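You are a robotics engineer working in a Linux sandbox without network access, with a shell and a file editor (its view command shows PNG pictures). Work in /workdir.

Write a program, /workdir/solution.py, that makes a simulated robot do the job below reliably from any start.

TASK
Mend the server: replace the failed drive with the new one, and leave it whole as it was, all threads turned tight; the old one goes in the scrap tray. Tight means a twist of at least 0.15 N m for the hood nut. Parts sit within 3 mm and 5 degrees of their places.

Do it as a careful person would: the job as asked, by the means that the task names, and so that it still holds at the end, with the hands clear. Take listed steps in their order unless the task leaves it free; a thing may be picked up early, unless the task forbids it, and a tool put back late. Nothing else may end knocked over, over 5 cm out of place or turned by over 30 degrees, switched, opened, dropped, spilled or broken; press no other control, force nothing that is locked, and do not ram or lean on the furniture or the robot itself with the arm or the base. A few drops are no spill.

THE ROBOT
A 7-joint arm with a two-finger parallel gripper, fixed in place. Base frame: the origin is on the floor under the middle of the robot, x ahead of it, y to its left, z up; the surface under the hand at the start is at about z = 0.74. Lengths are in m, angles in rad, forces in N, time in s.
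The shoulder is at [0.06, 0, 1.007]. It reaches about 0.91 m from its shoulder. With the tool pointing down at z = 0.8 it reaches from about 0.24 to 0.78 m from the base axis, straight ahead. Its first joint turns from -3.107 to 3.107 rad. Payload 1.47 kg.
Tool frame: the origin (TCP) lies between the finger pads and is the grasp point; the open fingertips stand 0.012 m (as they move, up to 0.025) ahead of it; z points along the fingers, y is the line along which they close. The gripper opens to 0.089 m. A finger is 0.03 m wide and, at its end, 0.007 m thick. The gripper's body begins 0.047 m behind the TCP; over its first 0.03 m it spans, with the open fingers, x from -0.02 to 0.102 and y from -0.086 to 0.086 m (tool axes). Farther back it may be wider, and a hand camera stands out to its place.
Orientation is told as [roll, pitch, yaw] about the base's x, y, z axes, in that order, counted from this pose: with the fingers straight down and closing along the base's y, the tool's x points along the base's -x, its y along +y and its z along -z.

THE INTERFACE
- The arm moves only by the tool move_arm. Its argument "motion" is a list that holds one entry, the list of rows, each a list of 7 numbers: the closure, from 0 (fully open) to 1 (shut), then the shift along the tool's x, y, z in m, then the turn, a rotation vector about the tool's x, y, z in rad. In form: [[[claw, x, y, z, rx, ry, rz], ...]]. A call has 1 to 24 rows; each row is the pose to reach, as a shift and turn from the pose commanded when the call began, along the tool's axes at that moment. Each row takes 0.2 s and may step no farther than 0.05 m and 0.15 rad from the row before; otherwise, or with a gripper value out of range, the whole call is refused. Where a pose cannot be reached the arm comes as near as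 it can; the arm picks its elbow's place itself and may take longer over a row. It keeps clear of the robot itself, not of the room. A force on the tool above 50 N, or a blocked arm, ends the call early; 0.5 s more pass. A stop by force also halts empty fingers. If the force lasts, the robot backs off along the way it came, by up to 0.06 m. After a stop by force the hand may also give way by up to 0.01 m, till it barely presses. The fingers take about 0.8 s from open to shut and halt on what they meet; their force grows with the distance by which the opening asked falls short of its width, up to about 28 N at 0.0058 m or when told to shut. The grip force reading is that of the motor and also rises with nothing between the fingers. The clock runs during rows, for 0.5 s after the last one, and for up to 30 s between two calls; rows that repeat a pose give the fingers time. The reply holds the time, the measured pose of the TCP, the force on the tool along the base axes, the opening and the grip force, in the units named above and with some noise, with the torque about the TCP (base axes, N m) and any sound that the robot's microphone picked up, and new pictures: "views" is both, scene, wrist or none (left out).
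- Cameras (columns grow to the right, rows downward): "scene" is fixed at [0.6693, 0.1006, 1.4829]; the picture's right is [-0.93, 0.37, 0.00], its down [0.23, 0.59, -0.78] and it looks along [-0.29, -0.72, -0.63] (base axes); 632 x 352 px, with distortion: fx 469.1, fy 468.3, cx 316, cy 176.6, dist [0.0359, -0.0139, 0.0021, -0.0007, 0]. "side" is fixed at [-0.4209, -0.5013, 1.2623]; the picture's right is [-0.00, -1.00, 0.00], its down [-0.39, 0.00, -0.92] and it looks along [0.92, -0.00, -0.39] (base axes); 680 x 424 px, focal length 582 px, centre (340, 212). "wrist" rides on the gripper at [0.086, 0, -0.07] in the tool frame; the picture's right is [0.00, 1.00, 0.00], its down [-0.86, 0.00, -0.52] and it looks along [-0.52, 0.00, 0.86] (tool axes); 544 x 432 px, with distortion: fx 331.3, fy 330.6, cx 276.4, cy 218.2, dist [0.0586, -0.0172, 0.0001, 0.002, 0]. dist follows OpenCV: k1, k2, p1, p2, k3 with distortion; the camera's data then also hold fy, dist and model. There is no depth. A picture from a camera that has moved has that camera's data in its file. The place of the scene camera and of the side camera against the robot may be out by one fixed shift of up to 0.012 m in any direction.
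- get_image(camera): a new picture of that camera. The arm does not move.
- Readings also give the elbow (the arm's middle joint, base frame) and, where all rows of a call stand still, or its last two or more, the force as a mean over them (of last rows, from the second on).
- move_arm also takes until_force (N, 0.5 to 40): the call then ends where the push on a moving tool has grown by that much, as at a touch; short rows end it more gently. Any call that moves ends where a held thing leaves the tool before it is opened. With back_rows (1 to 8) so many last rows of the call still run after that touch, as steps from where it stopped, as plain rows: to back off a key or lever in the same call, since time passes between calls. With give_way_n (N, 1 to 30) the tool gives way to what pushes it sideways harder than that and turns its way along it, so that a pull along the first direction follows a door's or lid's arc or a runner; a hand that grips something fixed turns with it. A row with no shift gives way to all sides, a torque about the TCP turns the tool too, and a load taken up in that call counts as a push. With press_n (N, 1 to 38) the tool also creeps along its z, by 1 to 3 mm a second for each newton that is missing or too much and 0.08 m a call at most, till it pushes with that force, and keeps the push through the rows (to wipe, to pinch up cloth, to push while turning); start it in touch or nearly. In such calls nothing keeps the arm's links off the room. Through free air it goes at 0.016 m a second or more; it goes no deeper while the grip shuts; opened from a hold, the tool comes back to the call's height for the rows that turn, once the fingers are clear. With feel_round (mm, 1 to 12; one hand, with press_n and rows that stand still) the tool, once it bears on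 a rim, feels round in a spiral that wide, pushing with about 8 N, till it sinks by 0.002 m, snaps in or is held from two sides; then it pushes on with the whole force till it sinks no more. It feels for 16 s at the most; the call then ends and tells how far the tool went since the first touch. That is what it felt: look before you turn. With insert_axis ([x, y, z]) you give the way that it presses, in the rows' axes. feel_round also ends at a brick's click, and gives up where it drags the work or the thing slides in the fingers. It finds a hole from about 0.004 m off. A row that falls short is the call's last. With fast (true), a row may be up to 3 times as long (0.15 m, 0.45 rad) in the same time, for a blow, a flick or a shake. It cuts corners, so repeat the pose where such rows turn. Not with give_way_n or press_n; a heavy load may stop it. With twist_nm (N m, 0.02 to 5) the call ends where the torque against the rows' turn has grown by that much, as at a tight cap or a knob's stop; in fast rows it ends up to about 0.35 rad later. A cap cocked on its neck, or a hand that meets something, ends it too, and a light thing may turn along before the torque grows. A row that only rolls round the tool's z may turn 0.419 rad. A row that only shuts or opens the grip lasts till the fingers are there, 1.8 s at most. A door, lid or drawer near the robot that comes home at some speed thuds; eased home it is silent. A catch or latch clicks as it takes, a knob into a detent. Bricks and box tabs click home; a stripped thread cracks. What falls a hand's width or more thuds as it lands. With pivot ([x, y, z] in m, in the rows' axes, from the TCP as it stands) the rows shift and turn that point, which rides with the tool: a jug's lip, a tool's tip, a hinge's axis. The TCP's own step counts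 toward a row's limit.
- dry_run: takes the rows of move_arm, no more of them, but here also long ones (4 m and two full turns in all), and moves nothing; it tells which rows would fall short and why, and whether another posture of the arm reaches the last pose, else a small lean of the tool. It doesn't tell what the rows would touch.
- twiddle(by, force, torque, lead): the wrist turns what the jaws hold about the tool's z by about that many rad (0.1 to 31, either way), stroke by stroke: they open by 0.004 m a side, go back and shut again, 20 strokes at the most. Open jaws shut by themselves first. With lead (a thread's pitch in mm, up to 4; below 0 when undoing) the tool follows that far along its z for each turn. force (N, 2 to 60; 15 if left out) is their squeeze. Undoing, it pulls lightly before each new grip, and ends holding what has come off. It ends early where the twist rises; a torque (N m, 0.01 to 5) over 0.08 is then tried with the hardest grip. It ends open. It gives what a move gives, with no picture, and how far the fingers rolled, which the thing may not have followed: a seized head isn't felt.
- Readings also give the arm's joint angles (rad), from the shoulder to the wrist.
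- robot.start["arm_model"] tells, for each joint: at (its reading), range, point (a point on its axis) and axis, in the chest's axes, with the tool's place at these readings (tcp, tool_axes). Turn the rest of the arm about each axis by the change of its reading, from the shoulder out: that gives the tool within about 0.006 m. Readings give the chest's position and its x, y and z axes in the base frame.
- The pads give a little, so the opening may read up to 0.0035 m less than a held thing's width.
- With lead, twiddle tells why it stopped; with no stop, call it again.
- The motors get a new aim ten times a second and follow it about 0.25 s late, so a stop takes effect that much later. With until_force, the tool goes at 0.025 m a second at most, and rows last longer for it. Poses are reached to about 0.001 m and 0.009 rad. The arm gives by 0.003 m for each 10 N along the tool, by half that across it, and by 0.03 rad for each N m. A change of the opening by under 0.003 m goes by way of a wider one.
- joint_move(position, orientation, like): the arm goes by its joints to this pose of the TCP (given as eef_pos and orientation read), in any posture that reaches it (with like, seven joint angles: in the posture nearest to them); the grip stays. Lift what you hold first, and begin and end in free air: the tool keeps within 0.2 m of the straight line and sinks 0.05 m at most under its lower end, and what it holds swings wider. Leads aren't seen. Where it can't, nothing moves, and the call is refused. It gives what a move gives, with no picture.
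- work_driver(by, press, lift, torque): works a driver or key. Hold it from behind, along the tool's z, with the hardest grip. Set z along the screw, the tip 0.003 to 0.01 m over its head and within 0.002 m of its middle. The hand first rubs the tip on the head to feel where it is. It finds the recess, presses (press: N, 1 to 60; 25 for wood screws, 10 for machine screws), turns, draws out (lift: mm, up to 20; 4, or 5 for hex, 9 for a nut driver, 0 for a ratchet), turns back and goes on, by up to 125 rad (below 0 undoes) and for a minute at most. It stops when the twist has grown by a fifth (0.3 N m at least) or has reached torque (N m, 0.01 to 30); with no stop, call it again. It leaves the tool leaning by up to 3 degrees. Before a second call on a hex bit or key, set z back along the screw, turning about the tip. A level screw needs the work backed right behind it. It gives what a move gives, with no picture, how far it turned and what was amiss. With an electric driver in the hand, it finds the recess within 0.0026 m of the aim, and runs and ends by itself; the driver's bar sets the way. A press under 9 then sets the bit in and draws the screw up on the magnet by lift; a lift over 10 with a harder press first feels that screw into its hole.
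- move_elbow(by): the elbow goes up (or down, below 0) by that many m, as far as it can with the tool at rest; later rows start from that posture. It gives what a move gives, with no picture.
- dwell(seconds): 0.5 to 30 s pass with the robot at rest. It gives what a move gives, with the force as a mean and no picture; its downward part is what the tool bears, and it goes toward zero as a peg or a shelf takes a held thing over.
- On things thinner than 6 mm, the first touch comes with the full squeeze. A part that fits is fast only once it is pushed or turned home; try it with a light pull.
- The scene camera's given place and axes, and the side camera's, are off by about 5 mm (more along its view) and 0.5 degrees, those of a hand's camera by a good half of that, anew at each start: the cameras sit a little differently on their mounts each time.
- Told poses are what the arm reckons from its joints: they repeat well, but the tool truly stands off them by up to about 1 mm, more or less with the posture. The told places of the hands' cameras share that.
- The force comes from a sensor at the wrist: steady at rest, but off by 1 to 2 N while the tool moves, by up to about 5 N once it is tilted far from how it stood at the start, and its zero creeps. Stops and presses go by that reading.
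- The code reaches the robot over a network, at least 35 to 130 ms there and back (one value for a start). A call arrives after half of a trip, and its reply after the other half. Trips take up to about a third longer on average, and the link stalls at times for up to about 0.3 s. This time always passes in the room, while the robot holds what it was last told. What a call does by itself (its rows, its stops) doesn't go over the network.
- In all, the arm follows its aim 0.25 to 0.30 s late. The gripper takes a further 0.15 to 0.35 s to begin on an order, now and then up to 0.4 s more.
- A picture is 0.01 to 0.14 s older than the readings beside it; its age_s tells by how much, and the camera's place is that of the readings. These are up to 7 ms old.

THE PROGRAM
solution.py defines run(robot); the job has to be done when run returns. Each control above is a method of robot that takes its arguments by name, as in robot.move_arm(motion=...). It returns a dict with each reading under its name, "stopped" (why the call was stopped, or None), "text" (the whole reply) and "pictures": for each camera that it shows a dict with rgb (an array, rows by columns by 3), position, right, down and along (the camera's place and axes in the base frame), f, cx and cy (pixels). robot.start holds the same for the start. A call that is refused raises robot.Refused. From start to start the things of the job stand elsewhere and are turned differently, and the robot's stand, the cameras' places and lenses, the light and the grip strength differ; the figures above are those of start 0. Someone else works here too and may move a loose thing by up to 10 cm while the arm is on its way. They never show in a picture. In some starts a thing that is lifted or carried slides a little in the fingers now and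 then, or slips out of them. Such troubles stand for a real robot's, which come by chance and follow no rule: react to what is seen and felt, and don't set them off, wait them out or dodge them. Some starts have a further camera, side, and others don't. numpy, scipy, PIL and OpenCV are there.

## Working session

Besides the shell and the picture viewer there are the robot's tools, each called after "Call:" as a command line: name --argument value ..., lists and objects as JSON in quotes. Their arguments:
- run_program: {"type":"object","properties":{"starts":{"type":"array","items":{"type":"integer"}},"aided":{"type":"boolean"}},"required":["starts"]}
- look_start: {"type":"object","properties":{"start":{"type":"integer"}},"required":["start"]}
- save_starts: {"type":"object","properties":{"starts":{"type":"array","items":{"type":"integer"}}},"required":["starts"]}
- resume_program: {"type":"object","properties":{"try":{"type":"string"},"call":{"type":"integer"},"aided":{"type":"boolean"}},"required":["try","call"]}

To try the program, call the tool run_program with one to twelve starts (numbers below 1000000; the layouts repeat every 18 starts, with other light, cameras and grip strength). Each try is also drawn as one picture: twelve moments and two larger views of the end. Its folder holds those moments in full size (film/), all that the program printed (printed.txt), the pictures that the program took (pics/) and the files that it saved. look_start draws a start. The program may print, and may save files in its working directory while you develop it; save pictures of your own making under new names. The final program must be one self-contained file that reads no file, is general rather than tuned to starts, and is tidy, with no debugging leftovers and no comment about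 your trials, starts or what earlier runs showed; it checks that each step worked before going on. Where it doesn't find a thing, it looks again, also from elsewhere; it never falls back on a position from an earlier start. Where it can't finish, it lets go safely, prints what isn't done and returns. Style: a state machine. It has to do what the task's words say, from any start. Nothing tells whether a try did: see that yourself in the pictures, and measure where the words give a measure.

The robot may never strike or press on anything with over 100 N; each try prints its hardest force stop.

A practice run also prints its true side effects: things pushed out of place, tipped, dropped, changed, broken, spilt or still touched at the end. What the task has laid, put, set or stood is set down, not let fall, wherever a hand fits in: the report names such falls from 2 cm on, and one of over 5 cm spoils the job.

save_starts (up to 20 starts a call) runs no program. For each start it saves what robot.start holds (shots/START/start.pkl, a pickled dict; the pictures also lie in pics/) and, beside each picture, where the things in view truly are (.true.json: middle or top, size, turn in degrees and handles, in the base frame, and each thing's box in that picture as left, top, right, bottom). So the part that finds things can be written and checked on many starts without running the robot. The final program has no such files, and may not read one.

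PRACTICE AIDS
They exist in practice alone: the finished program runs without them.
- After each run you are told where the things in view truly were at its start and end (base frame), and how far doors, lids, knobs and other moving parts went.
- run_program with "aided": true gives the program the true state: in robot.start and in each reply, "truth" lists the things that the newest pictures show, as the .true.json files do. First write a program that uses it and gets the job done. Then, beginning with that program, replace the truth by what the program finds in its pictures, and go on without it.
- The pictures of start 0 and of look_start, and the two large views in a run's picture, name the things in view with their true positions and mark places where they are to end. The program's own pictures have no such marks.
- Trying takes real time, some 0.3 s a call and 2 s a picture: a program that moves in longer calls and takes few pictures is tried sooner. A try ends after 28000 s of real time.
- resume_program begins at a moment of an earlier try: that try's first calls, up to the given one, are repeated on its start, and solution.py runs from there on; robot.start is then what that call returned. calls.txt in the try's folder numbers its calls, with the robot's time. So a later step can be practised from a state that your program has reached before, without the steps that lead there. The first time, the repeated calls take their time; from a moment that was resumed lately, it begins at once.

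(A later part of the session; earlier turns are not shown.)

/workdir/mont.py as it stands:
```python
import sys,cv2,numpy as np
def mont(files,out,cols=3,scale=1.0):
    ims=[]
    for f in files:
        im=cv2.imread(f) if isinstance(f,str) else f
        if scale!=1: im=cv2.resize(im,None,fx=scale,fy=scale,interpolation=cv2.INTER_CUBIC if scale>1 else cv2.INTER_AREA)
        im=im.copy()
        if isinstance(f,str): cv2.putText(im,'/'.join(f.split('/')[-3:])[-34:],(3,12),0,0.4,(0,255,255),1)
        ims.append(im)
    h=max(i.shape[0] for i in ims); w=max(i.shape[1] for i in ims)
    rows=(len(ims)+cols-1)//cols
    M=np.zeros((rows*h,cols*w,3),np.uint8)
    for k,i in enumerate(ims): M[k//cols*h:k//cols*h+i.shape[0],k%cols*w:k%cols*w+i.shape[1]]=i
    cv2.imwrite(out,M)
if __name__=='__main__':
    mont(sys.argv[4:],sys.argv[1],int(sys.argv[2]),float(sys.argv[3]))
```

```bash
cd /workdir && cat src/b_job.py
```

```text
class Camera:
    """The wrist camera, and how it sits on the tool."""

    def __init__(self, robot, arm):
        self.robot, self.arm = robot, arm
        picture = robot.start["pictures"]["wrist"]
        self.told = arm.pose.inverse() @ Pose(picture["position"], camera_axes(picture))
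        self.mount = self.told

    def look(self):
        picture = self.robot.get_image(camera="wrist")["pictures"]["wrist"]
        tool = Pose(self.arm.pose.p, camera_axes(picture) @ self.told.R.T)
        return View(picture, tool @ self.mount, tool, self.arm.opening)

    def aimed_at(self, point, distance, yaw, tilt=0.45):
        """The tool's pose that has a point in the free part of the picture, above the fingers."""
        turn = hand((0, 0, 0), yaw, tilt)
        return Pose(point - turn(self.told((0, -0.17 * distance, distance))), turn.R)

    def calibrate(self, sightings, server):
        """Sets the mount so that views of the hood from all sides agree, and the fingers show
        where they are. Gives the server's pose and the pixels by which the edges still miss."""
        hoods = [view.match(view.edges_of(closed_hood, pose), pose, 2) for view, pose in sightings]
        views, fingers = [view for view, _ in sightings], []

        def misses(x):
            for view in views:
                view.camera = view.tool @ self.told.nudged(x[:6])
            return np.concatenate([hood(server.nudged(x[6:12])) - x[12] for hood in hoods]
                                  + [finger(view.tool) for finger, view in zip(fingers, views)])

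        x, spread = np.zeros(13), [0.005] * 3 + [0.01] * 3 + [0.02] * 3 + [0.002, 0.002, 0.1, 1]
        for scale in (20, 5, 1):
            x = robust_solve(misses, x, spread, scale)
        fingers += [view.match(finger_edges(view.opening), view.tool, 4) for view in views]
        for scale in (2, 0.6):
            x = robust_solve(misses, x, spread, scale)
        self.mount = self.told.nudged(x[:6])
        return server.nudged(x[6:12]).upright(), np.median(np.abs(misses(x)))


# ---------------------------------------------------------------- the arm

class Setback(Exception):
    """A step didn't work out."""


class Arm:
    """Moves the tool to poses in the base frame, and notices when a held thing is gone."""

    def __init__(self, robot):
        self.robot, self.claw, self.held_width = robot, 0.0, None
        self.note(robot.start)

    def note(self, reply):
        turn = Rotation.from_euler("xyz", reply["orientation"]).as_matrix()
        self.pose = Pose(reply["eef_pos"], turn @ FINGERS_DOWN)
        self.opening, self.roll = reply["opening"], reply["joint angles"][6]
        if self.held_width and abs(self.opening - self.held_width) > 0.004:
            self.held_width = None
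            raise Setback("nothing of the right width is in the fingers")
        return reply

    def rows(self, poses, **options):
        steps = [self.pose.inverse() @ pose for pose in poses]
        motion = [[self.claw, *map(float, (*step.p, *Rotation.from_matrix(step.R).as_rotvec()))]
                  for step in steps]
        return self.note(self.robot.move_arm(motion=[motion], **options))

    def roll_at(self, pose):
        """About where the last joint stands at a pose."""
        return wrap(math.atan2(pose.p[1], pose.p[0]) - pose.yaw + math.pi)

    def swing(self, target):
        """Goes to a pose by the joints, into the posture with the elbow up."""
        azimuth = math.atan2(target.p[1], target.p[0])
        self.note(self.robot.joint_move(
            position=target.p.tolist(),
            orientation=Rotation.from_matrix(target.R @ FINGERS_DOWN).as_euler("xyz").tolist(),
            like=[azimuth, 0.0, 0.0, 1.7, 0.0, 1.4, self.roll_at(target)]))

    def go(self, target, step=0.035, **options):
        """Goes straight to a pose, turning the way that keeps the last joint in its range.

        Tells whether it was stopped on the way.
        """
        start, spin = self.pose, wrap(target.yaw - self.pose.yaw)
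        spin += math.tau * round((self.roll - spin - self.roll_at(target)) / math.tau)
        lean = Rotation.from_matrix(start.R.T @ rot(-UP * spin) @ target.R).as_rotvec()
        shift = target.p - start.p
        count = math.ceil(max(np.linalg.norm(shift) / step,
                              (abs(spin) + np.linalg.norm(lean)) / 0.145, 1))
        path = [Pose(start.p + t * shift, rot(UP * spin * t) @ start.R @ rot(lean * t))
                for t in np.arange(1, count + 1) / count]
        return any(self.rows(path[i:i + 20] + path[i:i + 20][-1:], **options)["stopped"]
                   for i in range(0, count, 20))

    def feel(self, target, force=4, step=0.004):
        """Goes gently toward a pose; tells whether something stands in the way."""
        for _ in range(5):
            before = self.pose.p
            if not self.go(target, step, until_force=force):
                return False
            if np.linalg.norm(self.pose.p - before) < 0.001:
                break
            step = 0.002
        return True

    def ease_down(self, target):
        """Comes down to a pose in short steps, each of which makes good the last one's miss."""
        for height in (0.008, 0.004, 0.001, 0):
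            if self.feel(target.raised(height), step=0.005):
                raise Setback("something is in the hand's way")

    def feel_round(self, press):
        """Presses down and feels round for the opening that the held thing has missed."""
        self.rows([self.pose] * 3, press_n=press, feel_round=3,
                  insert_axis=(self.pose.R.T @ -UP).tolist())

    def grip(self, width):
        self.claw, self.held_width = 1.0, width
        self.rows([self.pose] * 2)

    def open(self, opening):
        self.claw, self.held_width = 1 - opening / FULL_OPENING, None
        self.rows([self.pose] * 2)

    def twiddle(self, way, **options):
        """Turns the nut on (1) or off (-1) for a while; gives the reason for an early stop."""
        self.held_width = None
        reply = self.note(self.robot.twiddle(by=31 * way, lead=way, force=20, **options))
        self.claw = 1 - self.opening / FULL_OPENING
        return reply["stopped"] or ""


# ---------------------------------------------------------------- the job

def tab_grip(corner, yaw, tilt, width):
    """The grip that has the lower corner of the tilted fingertips at a point."""
    turn = hand((0, 0, 0), yaw, tilt)
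    return Pose(corner - turn((math.copysign(0.015, -tilt), 0, fingertip(width))), turn.R)


FACING = -math.pi / 2
NUT_GRIPS = [hand((0, 0, 0.009), FACING + k * math.pi / 4) for k in (0, 1, -1, 2, -2, 3, -3)]
HOOD_GRIPS = [hand((HANDLE_X, 0, 0.027), yaw) for yaw in (math.pi, 0)]
OLD_DRIVE_GRIP = tab_grip((-0.009, 0, -0.018), 0, -math.radians(30), OLD_DRIVE.width)
NEW_DRIVE_GRIP = tab_grip((0, -0.014, -0.018), FACING, math.radians(20), NEW_DRIVE.width)
LABEL_ON_DRIVE = Pose((-0.0085, 0, -0.0695), [[0, 0, -1], [1, 0, 0], [0, -1, 0]])
CONNECTOR_ON_LABEL = (0, 0.0545, -0.0085)
TIGHTENING_TORQUE = 0.25
MOST_SETBACKS = 5

Step = namedtuple("Step", "next if_empty_handed aim")
STEPS = {
    "find_server": Step("calibrate", "find_server", "find the server"),
    "calibrate": Step("unscrew_nut", "find_server", "measure the server"),
    "unscrew_nut": Step("park_nut", "unscrew_nut", "unscrew the hood nut"),
    "park_nut": Step("lift_hood", "unscrew_nut", "put the nut aside"),
    "lift_hood": Step("park_hood", "lift_hood", "lift the hood off"),
    "park_hood": Step("pull_old_drive", "lift_hood", "put the hood aside"),
    "pull_old_drive": Step("scrap_old_drive", "pull_old_drive", "pull the failed drive"),
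    "scrap_old_drive": Step("fetch_new_drive", "pull_old_drive", "lay it in the scrap tray"),
    "fetch_new_drive": Step("insert_new_drive", "fetch_new_drive", "fetch the new drive"),
    "insert_new_drive": Step("press_new_drive", "fetch_new_drive", "put it in the empty bay"),
    "press_new_drive": Step("fetch_hood", "press_new_drive", "press it home"),
    "fetch_hood": Step("fit_hood", "fetch_hood", "fetch the hood"),
    "fit_hood": Step("fetch_nut", "fetch_hood", "put the hood back on"),
    "fetch_nut": Step("start_nut", "fetch_nut", "fetch the nut"),
    "start_nut": Step("tighten_nut", "fetch_nut", "set it on the stud"),
    "tighten_nut": Step(None, "fetch_nut", "turn it tight"),
}


class Job:
    """The state machine. Each state is a method that checks its own work; it may name the
    state to go to in place of the next one, or raise a Setback."""

    def __init__(self, robot):
        self.robot, self.arm = robot, Arm(robot)
        self.camera = Camera(robot, self.arm)
        self.server = self.bay = self.hood_spot = None
        self.last_seen = {}
        self.thing = self.held = self.taken_at = None

    def run(self):
        state, setbacks = "find_server", Counter()
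        while state:
            try:
                state = getattr(self, state)() or STEPS[state].next
            except (Setback, self.robot.Refused) as trouble:
                print(f"Trying to {STEPS[state].aim}: {trouble}")
                setbacks[state] += 1
                if setbacks[state] >= MOST_SETBACKS:
                    break
                if not self.arm.held_width:
                    state = STEPS[state].if_empty_handed
        self.withdraw()
        left = list(STEPS)[list(STEPS).index(state):] if state else []
        print("Not done: " + "; ".join(STEPS[s].aim for s in left) if left else "Job done.")

    # -- getting about

    @property
    def board(self):
        return self.server.raised(-SERVER_HEIGHT)

    @property
    def stud(self):
        return self.server @ at(STUD_X, 0, 0)

    def clear_height(self):
        """The TCP's height at which the hand and what it holds pass over everything."""
        hang = 0.03
        if self.arm.held_width:
            hang = max(hang, self.arm.pose.p[2] - self.held_pose().p[2] + self.thing.depth)
        return self.server.p[2] + 0.035 + hang

    def rise(self, step=0.02):
        if self.arm.pose.p[2] < self.clear_height() - 0.005:
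            self.arm.go(self.arm.pose.at_height(self.clear_height()), step)

    def travel(self, target):
        self.rise()
        above = target.at_height(max(target.p[2], self.clear_height()))
        if self.arm.go(above) or (above.p[2] > target.p[2] and self.arm.go(target)):
            raise Setback("the arm was stopped on its way")

    def roomiest(self, pose, grips):
        """The first grip that the wrist can turn to and that keeps the hand off the server."""
        body = grid(0.061, 0.086, -0.047) + (0.041, 0, 0)
        points = np.vstack([body.reshape(-1, 3), grid(0.015, 0.035, 0.02).reshape(-1, 3)])

        def room(grip):
            local = (self.server.inverse() @ pose @ grip)(points)
            gaps = np.c_[np.abs(local[:, :2]) - SERVER_HALF, local[:, 2]].max(1)
            return abs(self.arm.roll_at(pose @ grip)) < 2.8, min(gaps.min(), 0.015)

        return max(grips, key=room)

    # -- looking

    def look_at(self, pose, distance, tilt=0.45):
        self.travel(self.camera.aimed_at(pose.p, distance, self.server.yaw + FACING, tilt))
        return self.camera.look()

    def find(self, thing, places, radius=0.15):
        """Looks for a thing at each place in turn, and then again from other sides."""
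        for x, y, distance in ((0, 0, 0.3), (-0.1, -0.05, 0.36), (0.1, -0.05, 0.36)):
            for place in places:
                view = self.look_at(Pose(place.p + self.server.R @ (x, y, 0)), distance)
                pose = view.locate(thing, place, radius)
                if pose:
                    return pose
        raise Setback(f"the {thing.name} isn't to be seen")

    def see(self, thing, near, radius=0.11):
        """Where a thing is that should be in view."""
        pose = self.camera.look().locate(thing._replace(turn=min(thing.turn, 0.5)), near, radius)
        if not pose:
            raise Setback(f"the {thing.name} isn't where it should be")
        return pose

    def find_open_server(self):
        for x, distance in ((0, 0.22), (-0.03, 0.3), (0.03, 0.36)):
            view = self.look_at(self.server @ at(x, 0, 0), distance, math.radians(20))
            pose = view.locate(OPEN_SERVER, self.server, 0.11)
            if pose:
                self.server = pose
                return view
        raise Setback("the server's bays aren't to be seen")

    def find_spot(self, wish, half):
        for distance in (0.36, 0.45):
            spot = self.look_at(wish, distance).free_spot(wish, half)
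            if spot:
                return spot
        raise Setback("there is no free place on the board")

    def held_pose(self):
        return self.arm.pose @ self.held

    def see_held(self):
        """Measures how the held thing sits in the fingers now, and gives its pose."""
        view = self.camera.look()
        guesses = [(view.tool @ self.held).raised(-slide) for slide in (0, 0.004, 0.008, 0.012)]
        pose = view.recognise(self.thing, guesses, self.thing.in_hand)
        if not pose:
            raise Setback(f"the {self.thing.name} doesn't show in the hand")
        self.held = view.tool.inverse() @ pose
        return pose

    # -- handling

    def take(self, thing, pose):
        self.thing, self.taken_at = thing, self.arm.pose
        self.held = self.arm.pose.inverse() @ pose
        self.arm.grip(thing.width)

    def reach_for(self, thing, pose, grip):
        """Brings the open fingers round a thing; gives its pose as last seen from there."""
        self.rise()
        self.arm.open(thing.width + 0.017)
        self.travel((pose @ grip).raised(0.07))
        for _ in range(2):
            pose = self.see(thing, pose)
            self.arm.go((pose @ grip).raised(0.065))
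            self.arm.ease_down(pose @ grip)
            now = self.last_seen[thing.name] = self.see(thing, pose)
            if np.linalg.norm(now.p - pose.p) < 0.003:
                return now
            raise Setback(f"the {thing.name} has moved")

    def let_go(self, clearance=0.016):
        self.arm.open(self.thing.width + clearance)
        self.rise()

    def set_down(self, target):
        """Stands the held thing on the board, and sees that it stays there."""
        self.last_seen[self.thing.name] = target
        self.travel(target.raised(0.05) @ self.held.inverse())
        self.see_held()
        self.arm.feel(target.raised(0.012) @ self.held.inverse(), step=0.005)
        self.arm.feel(target.raised(-0.006) @ self.held.inverse(), step=0.002)
        if abs(self.see_held().p[2] - target.p[2]) > 0.003:
            raise Setback(f"the {self.thing.name} doesn't reach the board")
        self.let_go()
        self.last_seen[self.thing.name] = self.see(self.thing, target)

    def seat(self, target, catch, force):
        """Lowers the held thing into its place, at whose mouth it may catch that high above."""
        self.arm.ease_down(target.raised(catch + 0.002) @ self.held.inverse())
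        goal = self.arm.pose.raised(-catch - 0.008)
        self.arm.feel(goal, force, step=0.002 if catch < 0.02 else 0.004)
        if self.see_held().p[2] - target.p[2] > catch / 2:
            self.arm.feel_round(10)
            if self.see_held().p[2] - target.p[2] > catch / 2:
                raise Setback(f"the {self.thing.name} doesn't go into its place")

    def withdraw(self):
        """Puts back what the hand still holds, and takes the hand clear."""
        if not self.server:
            return
        try:
            if self.arm.held_width:
                self.travel(self.taken_at.at_height(self.clear_height()))
                self.arm.feel(self.taken_at.raised(-0.003))
        except (Setback, self.robot.Refused) as trouble:
            print(f"Trying to put the {self.thing.name} back: {trouble}")
        self.arm.open(min(self.arm.opening + 0.015, FULL_OPENING))
        self.arm.go(self.arm.pose.at_height(max(self.arm.pose.p[2], self.server.p[2] + 0.15)))

    # -- the states

    def find_server(self):
        level = at(0, 0, TABLE_HEIGHT + BOARD_THICKNESS + SERVER_HEIGHT)
        fixed = [View(p) for name, p in self.robot.start["pictures"].items() if name != "wrist"]
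        places = [pose.p for view in fixed if (pose := view.locate(CLOSED_SERVER, level, 0.8))]
        scene = fixed[0].camera
        centre = scene.p + scene.R[:, 2] * (TABLE_HEIGHT - scene.p[2]) / scene.R[2, 2]
        places += [(level @ at(0, 0, 0, math.atan2(centre[1], centre[0]) + turn))((0.6, 0, 0))
                   for turn in (0, 0.5, -0.5)]
        for place in places:
            self.arm.swing(self.camera.aimed_at(place, 0.38, math.atan2(-place[1], -place[0])))
            self.server = self.camera.look().locate(CLOSED_SERVER, Pose(place), 0.3)
            if self.server:
                return
        raise Setback("the server isn't to be seen")

    def calibrate(self):
        overview = self.camera.aimed_at((0, 0, 0), 0.3, FACING)
        sightings = []
        for stance in (overview, hand((0, -0.05, 0.11), 0), hand((STUD_X, 0, 0.09), FACING),
                       hand((0, -0.05, 0.11), math.pi)):
            self.travel(self.server @ stance)
            view = self.camera.look()
            pose = view.locate(CLOSED_SERVER, self.server, 0.03)
            if not pose:
                raise Setback("the hood isn't where it was seen")
            sightings.append((view, pose))
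        self.server, miss = self.camera.calibrate(sightings, self.server)
        if miss > 0.5:
            raise Setback("the views of the hood don't agree")
        self.last_seen[NUT.name] = self.stud.raised(NUT_HEIGHT)
        self.last_seen[HOOD.name] = self.server

    def unscrew_nut(self):
        pose = self.reach_for(NUT, self.last_seen[NUT.name], NUT_GRIPS[0])
        for _ in range(6):
            if "come off" in self.arm.twiddle(-1):
                break
            self.arm.go(hand((*pose.p[:2], self.arm.pose.p[2]), self.arm.pose.yaw))
        else:
            raise Setback("the nut doesn't come off")
        self.take(NUT, self.arm.pose @ NUT_GRIPS[0].inverse())
        self.rise(0.01)

    def park_nut(self):
        spot = self.find_spot(self.board @ at(-0.19, -0.135, 0), (0.035, 0.03))
        self.set_down(spot.raised(NUT_HEIGHT))

    def lift_hood(self):
        self.hood_spot = self.find_spot(self.board @ at(-0.22, -0.02, 0), (0.1, 0.07))
        self.take(HOOD, self.reach_for(HOOD, self.last_seen[HOOD.name], HOOD_GRIPS[0]))
        self.rise(0.01)

    def park_hood(self):
        self.set_down(self.hood_spot.raised(HOOD_HEIGHT))

    def pull_old_drive(self):
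        self.last_seen[TRAY.name] = self.find(TRAY, [self.board @ at(0.27, 0, TRAY_HEIGHT)], 0.2)
        view = self.find_open_server()
        bays = [at(x, 0, TAB_LEVEL) for x in BAYS_X]
        failed = [bay for bay in bays if is_red(view, self.server @ bay)]
        if len(failed) != 1:
            raise Setback("no drive has the red tab of a failed one")
        self.bay = failed[0]
        drive = self.server @ self.bay
        self.arm.open(0.055)
        self.travel((drive @ OLD_DRIVE_GRIP).raised(0.06))
        self.arm.ease_down(drive @ OLD_DRIVE_GRIP)
        self.take(OLD_DRIVE, drive @ LABEL_ON_DRIVE)
        self.arm.go(self.arm.pose.raised(0.01), 0.002)
        self.rise(0.01)

    def scrap_old_drive(self):
        self.see_held()
        place = self.last_seen[TRAY.name]
        if (place.R.T @ place.p)[1] < 0:
            place = place @ at(0, 0, 0, math.pi)
        floor = place @ at(0, 0, TRAY_WALL - TRAY_HEIGHT)
        turn = hand((0, 0, 0), place.yaw + FACING, math.radians(48))

        def above(height):
            return Pose(floor((0, 0.066, height)) - (turn @ self.held)(CONNECTOR_ON_LABEL), turn.R)

        self.travel(above(0.06))
        self.see_held()
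        self.arm.feel(above(0.02), 3, 0.005)
        self.arm.feel(above(-0.003), 3, 0.002)
        if self.held_pose()(CONNECTOR_ON_LABEL)[2] - floor.p[2] > 0.02:
            raise Setback("the drive doesn't reach the tray's floor")
        self.arm.open(0.055)
        self.arm.go(self.arm.pose.nudged((0, 0, -0.05, 0, 0, 0)).raised(0.05), 0.015)
        lying = self.see(OLD_DRIVE, floor.raised(0.017), 0.03)

    def fetch_new_drive(self):
        pose = self.find(NEW_TAB, [self.server @ at(0.2, 0, -0.018)], 0.1)
        self.take(NEW_DRIVE, self.reach_for(NEW_TAB._replace(width=0.01), pose, NEW_DRIVE_GRIP))
        self.rise(0.008)

    def insert_new_drive(self):
        self.travel((self.server @ at(0.135, -0.08, 0) @ self.held.inverse())
                    .at_height(self.clear_height()))
        self.see_held()
        self.find_open_server()
        target = self.server @ self.bay
        catch = DRIVE_LENGTH - TAB_LEVEL + DECK_LEVEL
        self.travel(target.raised(catch + 0.03) @ self.held.inverse())
        self.arm.ease_down(target.raised(catch + 0.002) @ self.held.inverse())
        self.arm.feel(self.arm.pose.raised(-catch + 0.004), 5)
        if self.held_pose().p[2] - target.p[2] > 0.025:
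            raise Setback("the drive doesn't go into its bay")
        self.arm.go(self.arm.pose.raised(-0.014), 0.001, until_force=12)
        self.let_go(0.008)

    def press_new_drive(self):
        tab = self.server @ self.bay
        self.arm.open(0.0)
        press = tab @ hand((0, 0, fingertip(0)), FACING)
        self.travel(press.raised(0.03))
        self.arm.feel(press.raised(0.004))
        self.arm.go(press.raised(-0.008), 0.001, until_force=10)
        height = self.arm.pose.p[2] - press.p[2]
        self.rise()
        self.arm.open(0.03)
        view = self.find_open_server()
        if abs(height) > 0.004 or not is_green(view, self.server @ self.bay):
            raise Setback("the new drive isn't level with the others")

    def fetch_hood(self):
        pose = self.find(HOOD, [self.last_seen[HOOD.name]]).upright()
        self.take(HOOD, self.reach_for(HOOD, pose, self.roomiest(pose, HOOD_GRIPS)))
        self.rise(0.015)

    def fit_hood(self):
        self.travel(self.server.raised(0.06) @ self.held.inverse())
        self.see_held()
        self.seat(self.server, 0.017, 5)
        self.let_go()
        hood = self.see(HOOD, self.server)
        if np.linalg.norm(hood.p - self.server.p) > 0.003:
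            raise Setback("the hood isn't seated")

    def fetch_nut(self):
        pose = self.find(NUT, [self.last_seen[NUT.name]])
        grip = self.roomiest(pose, NUT_GRIPS)
        self.take(NUT, self.reach_for(NUT, pose, grip))
        self.rise(0.015)

    def start_nut(self):
        self.travel(self.stud.raised(0.09) @ NUT_GRIPS[0])
        self.see_held()
        tip = self.see(STUD, self.stud.raised(STUD_HEIGHT), 0.003)
        target = Pose(tip.raised(THREAD_LENGTH + NUT_HEIGHT - STUD_HEIGHT).p,
                      self.held_pose().upright().R)
        self.seat(target, STUD_HEIGHT - THREAD_LENGTH, 4)
        self.last_seen[STUD.name] = tip

    def tighten_nut(self):
        tip = self.last_seen[STUD.name]
        for _ in range(6):
            if "torque asked" in self.arm.twiddle(1, torque=TIGHTENING_TORQUE):
                break
            self.arm.go(hand((*tip.p[:2], self.server.p[2] + 0.03), self.arm.pose.yaw))
        else:
            raise Setback("the nut doesn't come tight")
        self.arm.open(0.042)
        self.travel(self.stud.raised(0.07) @ NUT_GRIPS[0])
        seated = tip.raised(NUT_HEIGHT - STUD_HEIGHT)
        pose = self.camera.look().recognise(NUT, [seated], UP_AND_DOWN)
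        if not pose or abs(pose.p[2] - seated.p[2]) > 0.002:
            raise Setback("the nut isn't down on the hood")


def run(robot):
    Job(robot).run()
```

```bash
cd /workdir && cat src/z_debug.py && ls runs dev && cat dev/c2.py dev/r1.py
```

```text
# ================= debug appendix (not in the final program)
import pickle as _pk, sys as _sys, traceback as _tb
_LOG = open('log.txt', 'w'); _REC = []
def _log(*a): print(*a, file=_LOG, flush=True)
def _vec(P): return np.round(np.r_[P.p * 1000, np.degrees(Rotation.from_matrix(P.R).as_euler('xyz'))], 1).tolist()
class _Rec:
    def __init__(s, r): s._r = r; s.start = r.start; s.Refused = r.Refused; s.n = 0; _REC.append(('start', {}, _strip(r.start)))
    def __getattr__(s, name):
        def call(**kw):
            res = getattr(s._r, name)(**kw); s.n += 1
            _REC.append((name, kw, _strip(res)))
            ex = [l for l in res['text'].split('\n') if l.startswith(('heard', 'stopped', 'fingers', 'strokes', 'felt', 'feel', 'short', 'row')) or 'short' in l or 'touch' in l]
            opts = {k: v for k, v in kw.items() if k not in ('motion', 'position', 'orientation', 'like', 'insert_axis')}
            if name == 'get_image': _log(s.n, 'PIC', res.get('eef_pos'))
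            else: _log(s.n, name[:4], len(kw.get('motion', [[]])[0]), opts or '', res['t'], res['eef_pos'], res['orientation'], 'F', res.get('mean force', res['force']), 'w', res['opening'], 'J7', res['joint angles'][6], '; '.join(ex)[:260].replace('the force on the tool changed by as much as was asked; the commanded pose now lies on the row\'s line, as far along as the tool got', 'FORCE'))
            return res
        return call
def _strip(res):
    res = dict(res); res['pictures'] = {k: {a: b for a, b in v.items() if a != 'rgb'} for k, v in (res.get('pictures') or {}).items()}
    return res
def _wrap_states():
    for n in list(STEPS) + ['withdraw']:
        def w(f, n=n):
            def g(self):
                _log('==', n)
                try: return f(self)
                except Setback as e:
                    _log('!! SETBACK', n, e); raise
            return g
        setattr(Job, n, w(getattr(Job, n)))
_wrap_states()
_rec0 = View.recognise; _fit0 = View.fit; _FITS = []; _JOB = []
def _fit(self, *a, **k):
    r = _fit0(self, *a, **k); _FITS.append(r); return r
View.fit = _fit
def _recog(self, thing, *a, **k):
    _FITS.clear(); P = _rec0(self, thing, *a, **k); S = _JOB[0].server
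    q = [f[1] for f in _FITS if f[0] is P]
    other = max([0] + [f[1] for f in _FITS if P is None or np.linalg.norm(f[0].p - P.p) > 0.002 or (thing.turn and abs(wrap(f[0].yaw - P.yaw)) > 0.1)])
    _log('   see', thing.name, 'NONE' if P is None else '%.2f %s' % (q[0], _vec(S.inverse() @ P if S else P)), 'other %.2f' % other,
         'tool %s' % _vec(self.tool.inverse() @ P)[:3] if P is not None and self.tool and _JOB[0].arm.held_width else '')
    return P
View.recognise = _recog
_cal0 = Camera.calibrate
def _cal(self, *a):
    r = _cal0(self, *a); _log('   mount', _vec(self.told.inverse() @ self.mount), 'server', _vec(r[0]), 'miss %.2f' % r[1]); return r
Camera.calibrate = _cal
def run(robot):
    job = Job(_Rec(robot)); _JOB.append(job)
    try: job.run()
    except Exception: _log(_tb.format_exc()); print(_tb.format_exc()[-1200:])
    finally: _pk.dump(_REC, open('rec.pkl', 'wb'))
dev:
aided009.py
bundle.py
c2.py
common.py
r1.py
t1.py
t10.py
t11.py
t12.py
t13.py
t2.py
t3.py
t4.py
t5.py
t6.py
t7.py
t8.py
t9.py
u1.py
u2.py
u3.py
u4.py
v1.py
v2.py

runs:
002_start4
003_start4
004_start4
005_start4
006_start4
007_start4
008_start4
009_start0
009_start1
009_start10
009_start11
009_start12
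009_start2
009_start3
009_start5
009_start6
009_start7
009_start8
009_start9
010_start5
011_start1
011_start2
011_start7
import sys,pickle,time; sys.path[:0]=['/workdir','/workdir/src']
from a_vision import *
from mont import mont
np.set_printoptions(precision=2,suppress=True,linewidth=200)
SS=[0,1,2,3,5,6,7,8,9,10,11,12]
def vec(P): return np.r_[P.p*1000, np.degrees(Rotation.from_matrix(P.R).as_euler('xyz'))]
def load(s,k): return pickle.load(open(f'/workdir/runs/009_start{s}/{k}.pkl','rb'))
def truth(d,n): return [t for t in d['truth'] if t['name']==n][0]
M=pickle.load(open('/workdir/tmp/mounts.pkl','rb'))
CAM=Pose([0.0863,0,-0.07],Rotation.from_euler('xyz',[-31.14,0,90],degrees=True).as_matrix())
W=dict(n0=.04,n1=.04,n2=.025,n3=.025,g0=.0444,g1=.014,g2=.014,g3=.014,o1=.055,o2=.055,o3=.04,t1=.04,t2=.04,t3=.04,t4=.055,d0=.0264,d1=.0264,d2=.01,d3=.01,d4=.01,d5=.01,d6=.01,d7=.0175,k0=.0355,k1=.0355,k2=.014,k3=.014,k4=.014,k5=.014,k6=.0355,m0=.0444,m1=.0444,m2=.025,m3=.025,m4=.025,m5=.025,e=.0444)
def view(s,k):
    d=load(s,k); tool=Pose(d['eef'],camera_axes(d['pic'])@CAM.R.T)
    v=View(d['pic'],tool@CAM.nudged(M[s][:6]),tool,W.get(k,.0889)); v.truth=d['truth']; return v
def server(s):
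    t=truth(load(s,'h0'),'server hood'); return at(*t['centre'][:2],0.89,math.radians(t['yaw'])).nudged(M[s][6:12])
def draw(v,model,pose,z=2,img=None):
    im=cv2.resize((255*(v.rgb/255)**0.7).astype(np.uint8)[:,:,::-1],None,fx=z,fy=z,interpolation=cv2.INTER_CUBIC) if img is None else img
    for u in v.project(pose(v.edges_of(model,pose)[:,:3])): cv2.circle(im,tuple(np.round(((u+.5)*z-.5)*16).astype(int)),14,(0,0,255),-1,cv2.LINE_AA,4)
    return im
def ortho(v,F,z,xr,yr,res=0.0001,g=0.55,plane='xy'):
    xs=np.arange(xr[0],xr[1],res); ys=np.arange(yr[1],yr[0],-res)
    X,Y=np.meshgrid(xs,ys); Zz=np.full_like(X,z)
    P=np.stack({'xy':[X,Y,Zz],'yz':[Zz,X,Y],'xz':[X,Zz,Y]}[plane],-1)
    uv=v.project(F(P)).astype(np.float32)
    im=cv2.remap(v.rgb,uv[...,0],uv[...,1],cv2.INTER_CUBIC)[:,:,::-1].clip(0,255)
    im=np.ascontiguousarray((255*(im/255.)**g).astype(np.uint8))
    for x in np.arange(np.ceil(xr[0]*100),xr[1]*100):
        u=int(round((x/100-xr[0])/res)); cv2.line(im,(u,0),(u,10),(0,255,255),1); cv2.putText(im,str(int(x*10)),(u-10,22),0,0.4,(0,255,255),1)
        for y in np.arange(np.ceil(yr[0]*100),yr[1]*100):
            w=int(round((yr[1]-y/100)/res)); cv2.circle(im,(u,w),1,(0,255,255),-1)
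    for y in np.arange(np.ceil(yr[0]*100),yr[1]*100):
        w=int(round((yr[1]-y/100)/res)); cv2.putText(im,str(int(y*10)),(2,w+4),0,0.4,(0,255,255),1)
    return im
import sys,pickle; sys.path[:0]=['/workdir/src']
from a_vision import *
np.set_printoptions(precision=2,suppress=True,linewidth=200)
R=pickle.load(open(sys.argv[1]+'/rec.pkl','rb'))
def P(r): return Pose(r['eef_pos'],Rotation.from_euler('xyz',r['orientation']).as_matrix()@FINGERS_DOWN)
c=P(R[0][2])
for n,(name,kw,r) in enumerate(R):
    if name in('get_image','start'): continue
    m=P(r)
    if name=='joint_move': c=Pose(kw['position'],Rotation.from_euler('xyz',kw['orientation']).as_matrix()@FINGERS_DOWN)
    elif name=='move_arm':
        row=np.array(kw['motion'][0][-1][1:]); c0=c; c=c.nudged(row)
        if r['stopped']: c=m
    else: c=m
    if int(sys.argv[2])<=n<=int(sys.argv[3]): print(n,name[:4],'step',(c.p-c0.p)*1e3 if name=='move_arm' else '','m-c',(m.p-c.p)*1e3,Rotation.from_matrix(m.R@c.R.T).as_rotvec()*1e3,np.round(r['joint angles'],3).tolist(),'STOP' if r['stopped'] else '')
```

```bash
cd /workdir && cut -c1-230 runs/011_start1/log.txt | head -170
```

```text
== find_server
   see server 0.97 [441.9, -515.3, 890.8, 0.0, -0.0, -134.9] other 0.97 
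   see server 0.96 [413.0, -518.2, 888.7, -0.0, -0.1, -135.3] other 0.94 
1 join 0  7.0 [0.3914, -0.4567, 1.1739] [0.004, 0.448, 2.28] F [-0.3, 0.6, 0.3] w 0.0888 J7 -0.11 
2 PIC None
   see server 1.00 [443.7, -512.2, 890.1, 0.0, 0.0, -135.3] other 1.00 
== calibrate
3 move 4  9.2 [0.3926, -0.4622, 1.0927] [-0.002, 0.452, 2.353] F [0.1, 0.6, 0.4] w 0.0888 J7 -0.243 
4 PIC None
   see server 1.00 [0.4, -0.5, -0.1, -0.0, -0.0, -0.0] other 1.00 
5 move 15  13.2 [0.4095, -0.4773, 0.9998] [-0.004, 0.002, -2.363] F [0.1, 0.0, 0.1] w 0.0888 J7 -1.67 
6 PIC None
   see server 0.95 [0.6, -3.5, -1.1, -0.0, -0.0, -0.1] other 0.95 
7 move 12  16.6 [0.4006, -0.5542, 0.9799] [0.0, 0.004, 2.349] F [0.0, -0.1, 0.0] w 0.0888 J7 -0.243 
8 PIC None
   see server 1.00 [0.6, -0.3, -1.1, 0.0, 0.0, -0.0] other 1.00 
9 move 12  20.1 [0.4083, -0.4767, 1.0006] [-0.002, 0.002, 0.78] F [0.0, -0.4, 0.2] w 0.0888 J7 1.346 
10 PIC None
   see server 0.98 [3.8, -1.0, -1.1, 0.0, -0.1, -0.0] other 0.99 
   mount [0.6, 1.5, 0.4, -0.0, 0.2, -0.2] server [440.8, -512.0, 889.5, 0.0, 0.0, -135.0] miss 0.10
== unscrew_nut
11 move 2  22.4 [0.4084, -0.4768, 1.0007] [-0.002, 0.002, 0.782] F [0.04, -0.03, 0.06] w 0.042 J7 1.346 
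12 move 12  25.5 [0.3987, -0.5543, 0.9859] [0.0, -0.002, 2.36] F [-0.2, -0.4, 0.2] w 0.042 J7 -0.248 
13 PIC None
   see nut 0.91 [59.9, 0.2, 18.0, 0.0, 0.0, -0.0] other 0.24 
14 move 2  26.8 [0.3989, -0.5544, 0.9819] [0.0, -0.002, 2.358] F [0.2, -0.2, 0.2] w 0.042 J7 -0.248 
15 move 13 {'until_force': 4} 30.1 [0.3987, -0.5547, 0.9244] [-0.004, 0.005, 2.349] F [0.0, 0.0, 0.1] w 0.042 J7 -0.246 
16 move 2 {'until_force': 4} 31.2 [0.3985, -0.555, 0.9198] [0.0, -0.003, 2.358] F [-0.1, -0.1, 0.3] w 0.042 J7 -0.251 
17 move 2 {'until_force': 4} 32.3 [0.3989, -0.5537, 0.918] [0.0, -0.002, 2.358] F [-0.1, -0.3, 0.1] w 0.042 J7 -0.25 
18 move 2 {'until_force': 4} 33.4 [0.3987, -0.5547, 0.9168] [0.0, -0.002, 2.358] F [0.2, -0.4, 0.2] w 0.042 J7 -0.251 
19 PIC None
   see nut 0.95 [59.7, -0.1, 18.0, 0.0, 0.0, -0.0] other 0.22 
20 twid 0 {'by': -31, 'lead': -1, 'force': 20} 100.2 [0.3983, -0.5543, 0.9194] [0.011, 0.002, -1.307] F [0.14, -0.33, 0.0] w 0.0379 J7 -2.786 fingers rolled: -15.184; strokes: 6
21 move 2  101.3 [0.3984, -0.5543, 0.9194] [-0.002, -0.002, -1.307] F [0.0, -0.1, 0.1] w 0.0379 J7 -2.779 
22 twid 0 {'by': -31, 'lead': -1, 'force': 20} 176.3 [0.3988, -0.5539, 0.9229] [-0.009, -0.002, -1.314] F [0.18, -0.42, 0.1] w 0.0384 J7 -2.784 fingers rolled: -15.708; strokes: 6
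23 move 2  177.4 [0.3987, -0.554, 0.9229] [0.003, 0.002, -1.314] F [-0.1, -0.3, 0.0] w 0.0384 J7 -2.791 
24 twid 0 {'by': -31, 'lead': -1, 'force': 20} 222.8 [0.3985, -0.5541, 0.9286] [0.002, -0.003, -1.318] F [0.1, -0.1, -0.3] w 0.0252 J7 -2.789 fingers rolled: -9.425; strokes: 4; stopped: it has come off its thread and is still hel
25 move 2  223.9 [0.3984, -0.554, 0.9285] [0.002, -0.003, -1.318] F [0.04, -0.22, -0.17] w 0.0252 J7 -2.789 
26 move 4  225.4 [0.3986, -0.5539, 0.9544] [0.002, -0.003, -1.318] F [0.0, -0.2, -0.1] w 0.0252 J7 -2.791 
== park_nut
27 move 21  230.2 [0.4217, -0.2593, 1.0056] [0.0, 0.41, 2.597] F [-0.1, 0.6, 0.2] w 0.0252 J7 -0.29 
28 move 3  231.5 [0.4254, -0.2288, 1.0097] [0.002, 0.452, 2.354] F [-0.2, 0.4, 0.2] w 0.0248 J7 0.086 
29 PIC None
30 move 5  233.3 [0.4805, -0.2828, 0.9548] [-0.002, -0.003, 2.359] F [-0.1, 0.0, -0.2] w 0.0248 J7 0.262 
31 move 5  235.0 [0.4793, -0.2815, 0.8246] [-0.003, -0.001, 2.359] F [-0.1, -0.3, -0.1] w 0.0248 J7 0.377 
32 PIC None
   see nut 1.00 [-190.2, -136.1, -74.1, -0.2, 0.0, 0.1] other 0.11 tool [-0.3, -0.0, 9.2]
33 move 9 {'until_force': 4} 237.7 [0.4803, -0.2819, 0.7863] [0.005, 0.002, 2.351] F [-0.1, -0.3, -0.2] w 0.0248 J7 0.436 
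34 move 10 {'until_force': 4} 240.0 [0.4796, -0.2824, 0.7746] [-0.002, -0.003, 2.36] F [-0.3, -0.3, 0.5] w 0.0248 J7 0.429 stopped in row 8: FORCE
35 move 4 {'until_force': 4} 241.2 [0.4795, -0.2822, 0.7746] [-0.002, -0.003, 2.36] F [-0.2, -0.1, 0.6] w 0.0248 J7 0.428 stopped in row 3: FORCE
36 PIC None
   see nut 0.99 [-189.8, -135.3, -124.0, -0.3, -0.0, 0.2] other 0.18 tool [-0.2, -0.0, 9.1]
37 move 2  243.1 [0.4806, -0.2827, 0.7749] [0.002, -0.002, 2.354] F [-0.15, -0.16, 0.13] w 0.0408 J7 0.438 
38 move 10  245.7 [0.4797, -0.2822, 0.9546] [0.002, -0.002, 2.354] F [0.0, -0.3, -0.1] w 0.0408 J7 0.262 
39 PIC None
   see nut 0.96 [-189.3, -134.5, -124.0, 0.0, 0.0, -0.0] other 0.25 
== lift_hood
40 move 5  247.7 [0.5285, -0.2893, 1.0103] [-0.002, 0.454, 2.353] F [0.0, 0.3, 0.7] w 0.0408 J7 0.365 
41 PIC None
42 move 2  249.3 [0.5284, -0.2895, 1.0105] [-0.002, 0.454, 2.353] F [-0.11, 0.52, 0.32] w 0.0307 J7 0.365 
43 move 15  253.0 [0.4438, -0.5095, 0.9863] [0.003, 0.004, 0.787] F [0.0, -0.3, 0.1] w 0.0307 J7 1.529 
44 PIC None
   see hood 0.93 [-0.2, 0.2, 0.1, 0.0, -0.1, 0.0] other 0.97 
45 move 2  254.4 [0.4439, -0.5085, 0.9822] [-0.005, 0.0, 0.787] F [-0.1, -0.4, 0.2] w 0.0307 J7 1.527 
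46 move 13 {'until_force': 4} 257.7 [0.4435, -0.5096, 0.9246] [0.002, 0.0, 0.787] F [0.0, -0.3, 0.1] w 0.0307 J7 1.546 
47 move 2 {'until_force': 4} 258.8 [0.4442, -0.5092, 0.92] [0.003, -0.001, 0.787] F [-0.1, -0.4, -0.1] w 0.0307 J7 1.548 
48 move 2 {'until_force': 4} 259.9 [0.4443, -0.5089, 0.9179] [-0.003, 0.007, 0.778] F [-0.1, -0.4, -0.1] w 0.0307 J7 1.56 
49 move 2 {'until_force': 4} 261.0 [0.4433, -0.5088, 0.9169] [0.002, -0.002, 0.787] F [-0.1, -0.2, -0.1] w 0.0307 J7 1.548 
50 PIC None
   see hood 0.74 [-0.4, -0.2, 0.1, 0.0, -0.1, 0.0] other 0.65 
51 move 2  263.0 [0.4434, -0.5088, 0.9171] [0.002, -0.002, 0.787] F [0.13, -0.44, -0.01] w 0.0139 J7 1.548 
52 move 9  265.5 [0.4432, -0.5089, 0.9932] [0.002, -0.002, 0.787] F [0.2, -0.2, -2.7] w 0.0139 J7 1.525 
== park_hood
53 move 8  267.9 [0.5845, -0.3386, 0.9938] [-0.002, -0.01, 0.789] F [-0.1, -0.1, -2.6] w 0.0139 J7 1.89 
54 move 5  269.6 [0.583, -0.3397, 0.8661] [0.005, 0.002, 0.791] F [-0.2, -0.3, -2.4] w 0.0139 J7 1.93 
55 PIC None
   see hood 0.88 [-218.6, -21.6, -50.8, -0.0, -0.3, 0.3] other 0.31 tool [3.7, 0.2, 27.4]
56 move 9 {'until_force': 4} 272.3 [0.5864, -0.3403, 0.8293] [0.004, 0.002, 0.782] F [0.0, -0.3, -2.4] w 0.0139 J7 1.948 
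57 move 11 {'until_force': 4} 274.8 [0.5847, -0.34, 0.8172] [0.007, -0.002, 0.782] F [0.0, -0.3, -2.4] w 0.0139 J7 1.946 stopped in row 10: FORCE
58 move 5 {'until_force': 4} 276.1 [0.5852, -0.34, 0.8172] [0.005, -0.003, 0.785] F [0.0, -0.2, -2.0] w 0.0139 J7 1.939 stopped in row 3: FORCE
59 PIC None
   see hood 0.88 [-220.1, -19.7, -99.7, -0.2, -0.2, 0.0] other 0.40 tool [3.7, 0.0, 27.4]
60 move 2  277.8 [0.5852, -0.3399, 0.8172] [0.005, -0.003, 0.785] F [0.0, -0.41, -0.62] w 0.0295 J7 1.941 
61 move 8  280.1 [0.5847, -0.3401, 0.9545] [0.005, -0.003, 0.785] F [0.2, -0.3, -0.3] w 0.0295 J7 1.888 
62 PIC None
   see hood 1.00 [-219.7, -19.3, -99.6, 0.0, -0.0, -0.0] other 0.77 
== pull_old_drive
63 move 16  284.5 [0.1997, -0.655, 0.9752] [-0.005, 0.45, 2.356] F [-0.2, 0.6, 0.1] w 0.0295 J7 -0.658 
64 PIC None
   see scrap tray 1.00 [290.0, -69.6, -114.0, 0.0, 0.0, 0.2] other 0.23 
65 move 9  287.4 [0.4035, -0.4747, 1.0166] [-0.002, 0.347, 2.356] F [0.0, 0.3, 0.1] w 0.0295 J7 -0.145 
66 PIC None
   see open server 0.91 [-0.1, 0.1, 0.0, 0.0, 0.0, 0.0] other 0.46 
67 move 2  289.8 [0.4033, -0.4748, 1.0165] [-0.002, 0.347, 2.356] F [0.09, 0.29, 0.16] w 0.0544 J7 -0.145 
68 move 18  294.1 [0.448, -0.5051, 0.9551] [0.0, -0.525, -2.356] F [-0.5, -1.2, -0.7] w 0.0544 J7 -1.204 
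69 move 2  295.1 [0.4481, -0.505, 0.9538] [0.0, -0.525, -2.358] F [-0.6, -1.4, -0.6] w 0.0544 J7 -1.203 
70 move 12 {'until_force': 4} 298.2 [0.4485, -0.5049, 0.9015] [0.0, -0.525, -2.358] F [-0.4, -1.3, -0.8] w 0.0544 J7 -1.138 
71 move 2 {'until_force': 4} 299.3 [0.4473, -0.505, 0.8971] [0.002, -0.523, -2.351] F [-0.8, -1.1, -0.6] w 0.0544 J7 -1.136 
72 move 2 {'until_force': 4} 300.4 [0.4482, -0.5051, 0.8952] [0.003, -0.524, -2.359] F [-0.6, -1.4, -0.7] w 0.0544 J7 -1.129 
73 move 2 {'until_force': 4} 301.5 [0.4473, -0.5049, 0.8933] [0.002, -0.524, -2.359] F [-0.5, -1.4, -0.8] w 0.0544 J7 -1.126 
74 move 2  303.7 [0.4479, -0.5046, 0.8932] [-0.002, -0.52, -2.358] F [-0.55, -1.28, -0.75] w 0.04 J7 -1.131 heard: pop
75 move 7  305.8 [0.4475, -0.505, 0.9031] [-0.002, -0.52, -2.356] F [-0.5, -0.9, -2.9] w 0.04 J7 -1.145 
76 move 17  309.9 [0.4483, -0.5044, 1.059] [-0.002, -0.52, -2.356] F [-0.7, -1.3, -2.9] w 0.04 J7 -1.368 
== scrap_old_drive
77 PIC None
   see failed drive 1.00 [-10.9, -0.3, 90.4, -89.9, 0.2, 89.9] other 0.77 tool [39.8, 0.0, 68.3]
78 move 21  315.0 [0.1565, -0.6176, 1.0588] [0.003, 0.765, 2.44] F [-0.3, 1.4, -1.3] w 0.04 J7 -1.232 
79 move 2  316.2 [0.1413, -0.6235, 1.0589] [-0.002, 0.846, 2.353] F [-0.5, 1.3, -1.4] w 0.04 J7 -1.319 
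80 move 8  318.5 [0.1422, -0.6234, 0.8471] [-0.002, 0.839, 2.354] F [-0.3, 0.8, -1.2] w 0.04 J7 -1.789 
81 PIC None
   see failed drive 1.00 [290.1, -55.0, -58.8, -12.1, -0.0, 0.1] other 0.95 tool [39.8, 0.0, 68.5]
82 move 9 {'until_force': 3} 321.2 [0.1417, -0.6232, 0.8073] [-0.002, 0.838, 2.356] F [-0.3, 1.3, -1.2] w 0.04 J7 -1.883 
83 move 13 {'until_force': 3} 323.7 [0.1418, -0.6234, 0.7943] [-0.002, 0.836, 2.363] F [0.0, 0.9, -0.9] w 0.04 J7 -1.906 stopped in row 9: FORCE
84 move 6 {'until_force': 3} 325.1 [0.1417, -0.6235, 0.7908] [0.0, 0.837, 2.365] F [-0.5, 1.1, -1.7] w 0.04 J7 -1.916 stopped in row 4: FORCE
85 move 5 {'until_force': 3} 326.6 [0.1419, -0.6234, 0.7892] [0.0, 0.843, 2.356] F [-0.3, 0.9, -0.6] w 0.04 J7 -1.929 stopped in row 4: FORCE
86 move 4 {'until_force': 3} 328.0 [0.1412, -0.6232, 0.7875] [0.004, 0.836, 2.361] F [-0.4, 1.3, -1.4] w 0.04 J7 -1.922 stopped in row 4: FORCE
87 move 3 {'until_force': 3} 329.3 [0.1423, -0.6238, 0.7857] [0.0, 0.844, 2.36] F [-0.1, 1.0, 0.3] w 0.04 J7 -1.936 
88 move 2  330.9 [0.1419, -0.6239, 0.7846] [0.0, 0.844, 2.36] F [-0.28, 1.34, 0.74] w 0.0544 J7 -1.937 
89 move 8  333.2 [0.1154, -0.5972, 0.8682] [0.0, 0.844, 2.36] F [-0.1, 1.1, 0.5] w 0.0544 J7 -1.812 
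90 PIC None
   see failed drive 1.00 [290.4, -56.4, -121.0, 0.0, 0.0, 0.8] other 0.74 
== fetch_new_drive
91 move 6  335.3 [0.1155, -0.5977, 0.9538] [0.0, 0.844, 2.36] F [-0.1, 1.2, 0.6] w 0.0544 J7 -1.618 
92 move 7  337.4 [0.249, -0.604, 1.0746] [-0.002, 0.448, 2.356] F [0.0, 0.2, 0.6] w 0.0544 J7 -0.522 
93 PIC None
   see new drive 0.88 [169.4, 40.0, -18.0, 0.0, 0.0, 1.4] other 0.68 
94 move 2  339.4 [0.2485, -0.604, 1.0742] [-0.002, 0.45, 2.356] F [-0.08, 0.31, 0.5] w 0.0264 J7 -0.524 
95 move 6  341.3 [0.3434, -0.654, 0.9542] [-0.002, 0.347, 2.38] F [0.2, 0.1, 0.5] w 0.0264 J7 -0.291 
96 move 2  342.4 [0.3433, -0.6539, 0.9521] [-0.002, 0.347, 2.38] F [0.0, 0.1, 0.1] w 0.0264 J7 -0.291 
97 PIC None
   see new drive 0.96 [169.8, 40.1, -18.0, 0.0, 0.0, 0.1] other 0.40 
98 move 2  343.8 [0.343, -0.655, 0.9466] [0.002, 0.349, 2.36] F [-0.1, 0.1, 0.3] w 0.0264 J7 -0.265 
99 move 13 {'until_force': 4} 347.0 [0.3436, -0.6549, 0.8909] [0.002, 0.351, 2.351] F [0.1, 0.4, 0.3] w 0.0264 J7 -0.25 
100 move 2 {'until_force': 4} 348.1 [0.343, -0.6549, 0.886] [0.002, 0.351, 2.36] F [0.0, 0.1, 0.2] w 0.0264 J7 -0.26 
101 move 2 {'until_force': 4} 349.2 [0.3433, -0.6538, 0.883] [0.002, 0.351, 2.36] F [0.0, -0.1, 0.4] w 0.0264 J7 -0.258 
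102 move 2 {'until_force': 4} 350.3 [0.3431, -0.6542, 0.8821] [-0.005, 0.346, 2.358] F [0.1, 0.1, 0.3] w 0.0264 J7 -0.262 
103 PIC None
   see new drive 0.75 [169.9, 40.0, -18.0, 0.0, 0.0, 0.5] other 0.54 
104 move 2  352.3 [0.343, -0.6542, 0.8818] [-0.005, 0.346, 2.356] F [0.0, -0.04, 0.4] w 0.01 J7 -0.262 
105 move 21  357.2 [0.3434, -0.654, 1.0355] [-0.005, 0.346, 2.358] F [0.1, 0.2, -1.8] w 0.01 J7 -0.284 
106 move 4  358.6 [0.3436, -0.6543, 1.0596] [-0.005, 0.345, 2.349] F [0.0, 0.0, -1.8] w 0.01 J7 -0.279 
== insert_new_drive
107 move 5  360.3 [0.2819, -0.5453, 1.0587] [-0.005, 0.345, 2.349] F [0.0, 0.0, -1.8] w 0.01 J7 -0.431 
108 PIC None
   see new drive 0.96 [136.1, -80.4, 158.6, -0.1, 0.0, -0.1] other 0.00 tool [4.4, 0.1, 12.8]
109 move 6  362.4 [0.4032, -0.4742, 1.0592] [0.002, 0.349, 2.36] F [0.1, 0.2, -1.9] w 0.01 J7 -0.138 
110 move 3  363.7 [0.4036, -0.4752, 1.0155] [0.002, 0.349, 2.36] F [0.0, 0.1, -1.8] w 0.01 J7 -0.11 
111 PIC None
   see open server 0.90 [0.0, 0.1, 0.0, 0.0, 0.0, 0.0] other 0.25 tool [6.4, -0.8, 136.4]
112 move 4  365.8 [0.4036, -0.4761, 1.06] [0.002, 0.349, 2.36] F [-0.1, 0.0, -1.7] w 0.01 J7 -0.127 
113 move 3  367.1 [0.4366, -0.5046, 1.0591] [-0.003, 0.351, 2.347] F [-0.1, 0.1, -1.6] w 0.01 J7 -0.009 
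114 move 3  368.4 [0.4366, -0.504, 1.0158] [0.002, 0.345, 2.358] F [0.1, 0.2, -1.8] w 0.01 J7 0.012 
115 move 5 {'until_force': 4} 370.1 [0.4357, -0.5045, 0.9962] [-0.005, 0.34, 2.356] F [-0.2, 0.1, -1.8] w 0.01 J7 0.014 
116 move 2 {'until_force': 4} 371.2 [0.4368, -0.5047, 0.9924] [-0.004, 0.351, 2.348] F [-0.2, 0.2, -1.5] w 0.01 J7 0.028 
117 move 2 {'until_force': 4} 372.2 [0.4361, -0.5047, 0.9885] [0.001, 0.342, 2.358] F [-0.4, 0.0, -1.6] w 0.01 J7 0.023 
118 move 2 {'until_force': 4} 373.3 [0.4371, -0.505, 0.9882] [-0.003, 0.349, 2.347] F [-0.3, 0.3, -1.7] w 0.01 J7 0.031 
119 move 21 {'until_force': 5} 378.2 [0.4365, -0.5046, 0.908] [-0.002, 0.349, 2.349] F [-0.3, 0.0, -1.7] w 0.01 J7 0.089 
120 move 3 {'until_force': 5} 379.6 [0.4368, -0.5048, 0.9018] [-0.002, 0.349, 2.349] F [-0.4, 0.2, -2.1] w 0.01 J7 0.093 stopped in row 3: FORCE
121 move 2 {'until_force': 5} 380.7 [0.4365, -0.5049, 0.8995] [-0.003, 0.349, 2.347] F [-0.4, 0.5, -1.4] w 0.01 J7 0.096 
122 move 16 {'until_force': 12} 383.8 [0.4365, -0.5043, 0.8939] [-0.002, 0.349, 2.349] F [0.0, -0.6, -1.5] w 0.01 J7 0.099 heard: snap; stopped in row 13: FORCE
123 move 2  385.1 [0.4367, -0.5047, 0.8941] [-0.002, 0.349, 2.349] F [-0.5, 0.24, 0.11] w 0.0175 J7 0.099 
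124 move 5  386.8 [0.437, -0.5046, 0.9551] [-0.002, 0.349, 2.349] F [-0.1, 0.3, 0.4] w 0.0175 J7 0.037 
== press_new_drive
125 move 2  388.2 [0.4371, -0.5046, 0.955] [-0.002, 0.349, 2.349] F [-0.03, 0.25, 0.32] w 0.0 J7 0.037 
126 move 4  389.7 [0.4423, -0.5114, 0.954] [-0.006, -0.003, 2.351] F [0.0, -0.3, 0.1] w 0.0 J7 0.047 
127 move 2  390.8 [0.4427, -0.5104, 0.9382] [0.004, 0.0, 2.36] F [0.1, -0.3, 0.3] w 0.0 J7 0.049 
128 move 8 {'until_force': 4} 393.1 [0.4423, -0.5112, 0.911] [0.004, 0.0, 2.36] F [0.1, -0.4, 0.0] w 0.0 J7 0.054 
129 move 13 {'until_force': 10} 396.2 [0.4422, -0.5106, 0.9084] [-0.003, -0.002, 2.353] F [-0.6, 0.1, 0.8] w 0.0 J7 0.072 stopped in row 12: FORCE
130 move 4  397.7 [0.4425, -0.5099, 0.9539] [-0.003, -0.002, 2.353] F [-0.1, -0.4, 0.3] w 0.0 J7 0.051 
131 move 2  399.4 [0.4425, -0.5099, 0.9539] [-0.003, -0.002, 2.353] F [0.0, -0.37, 0.3] w 0.03 J7 0.051 
```

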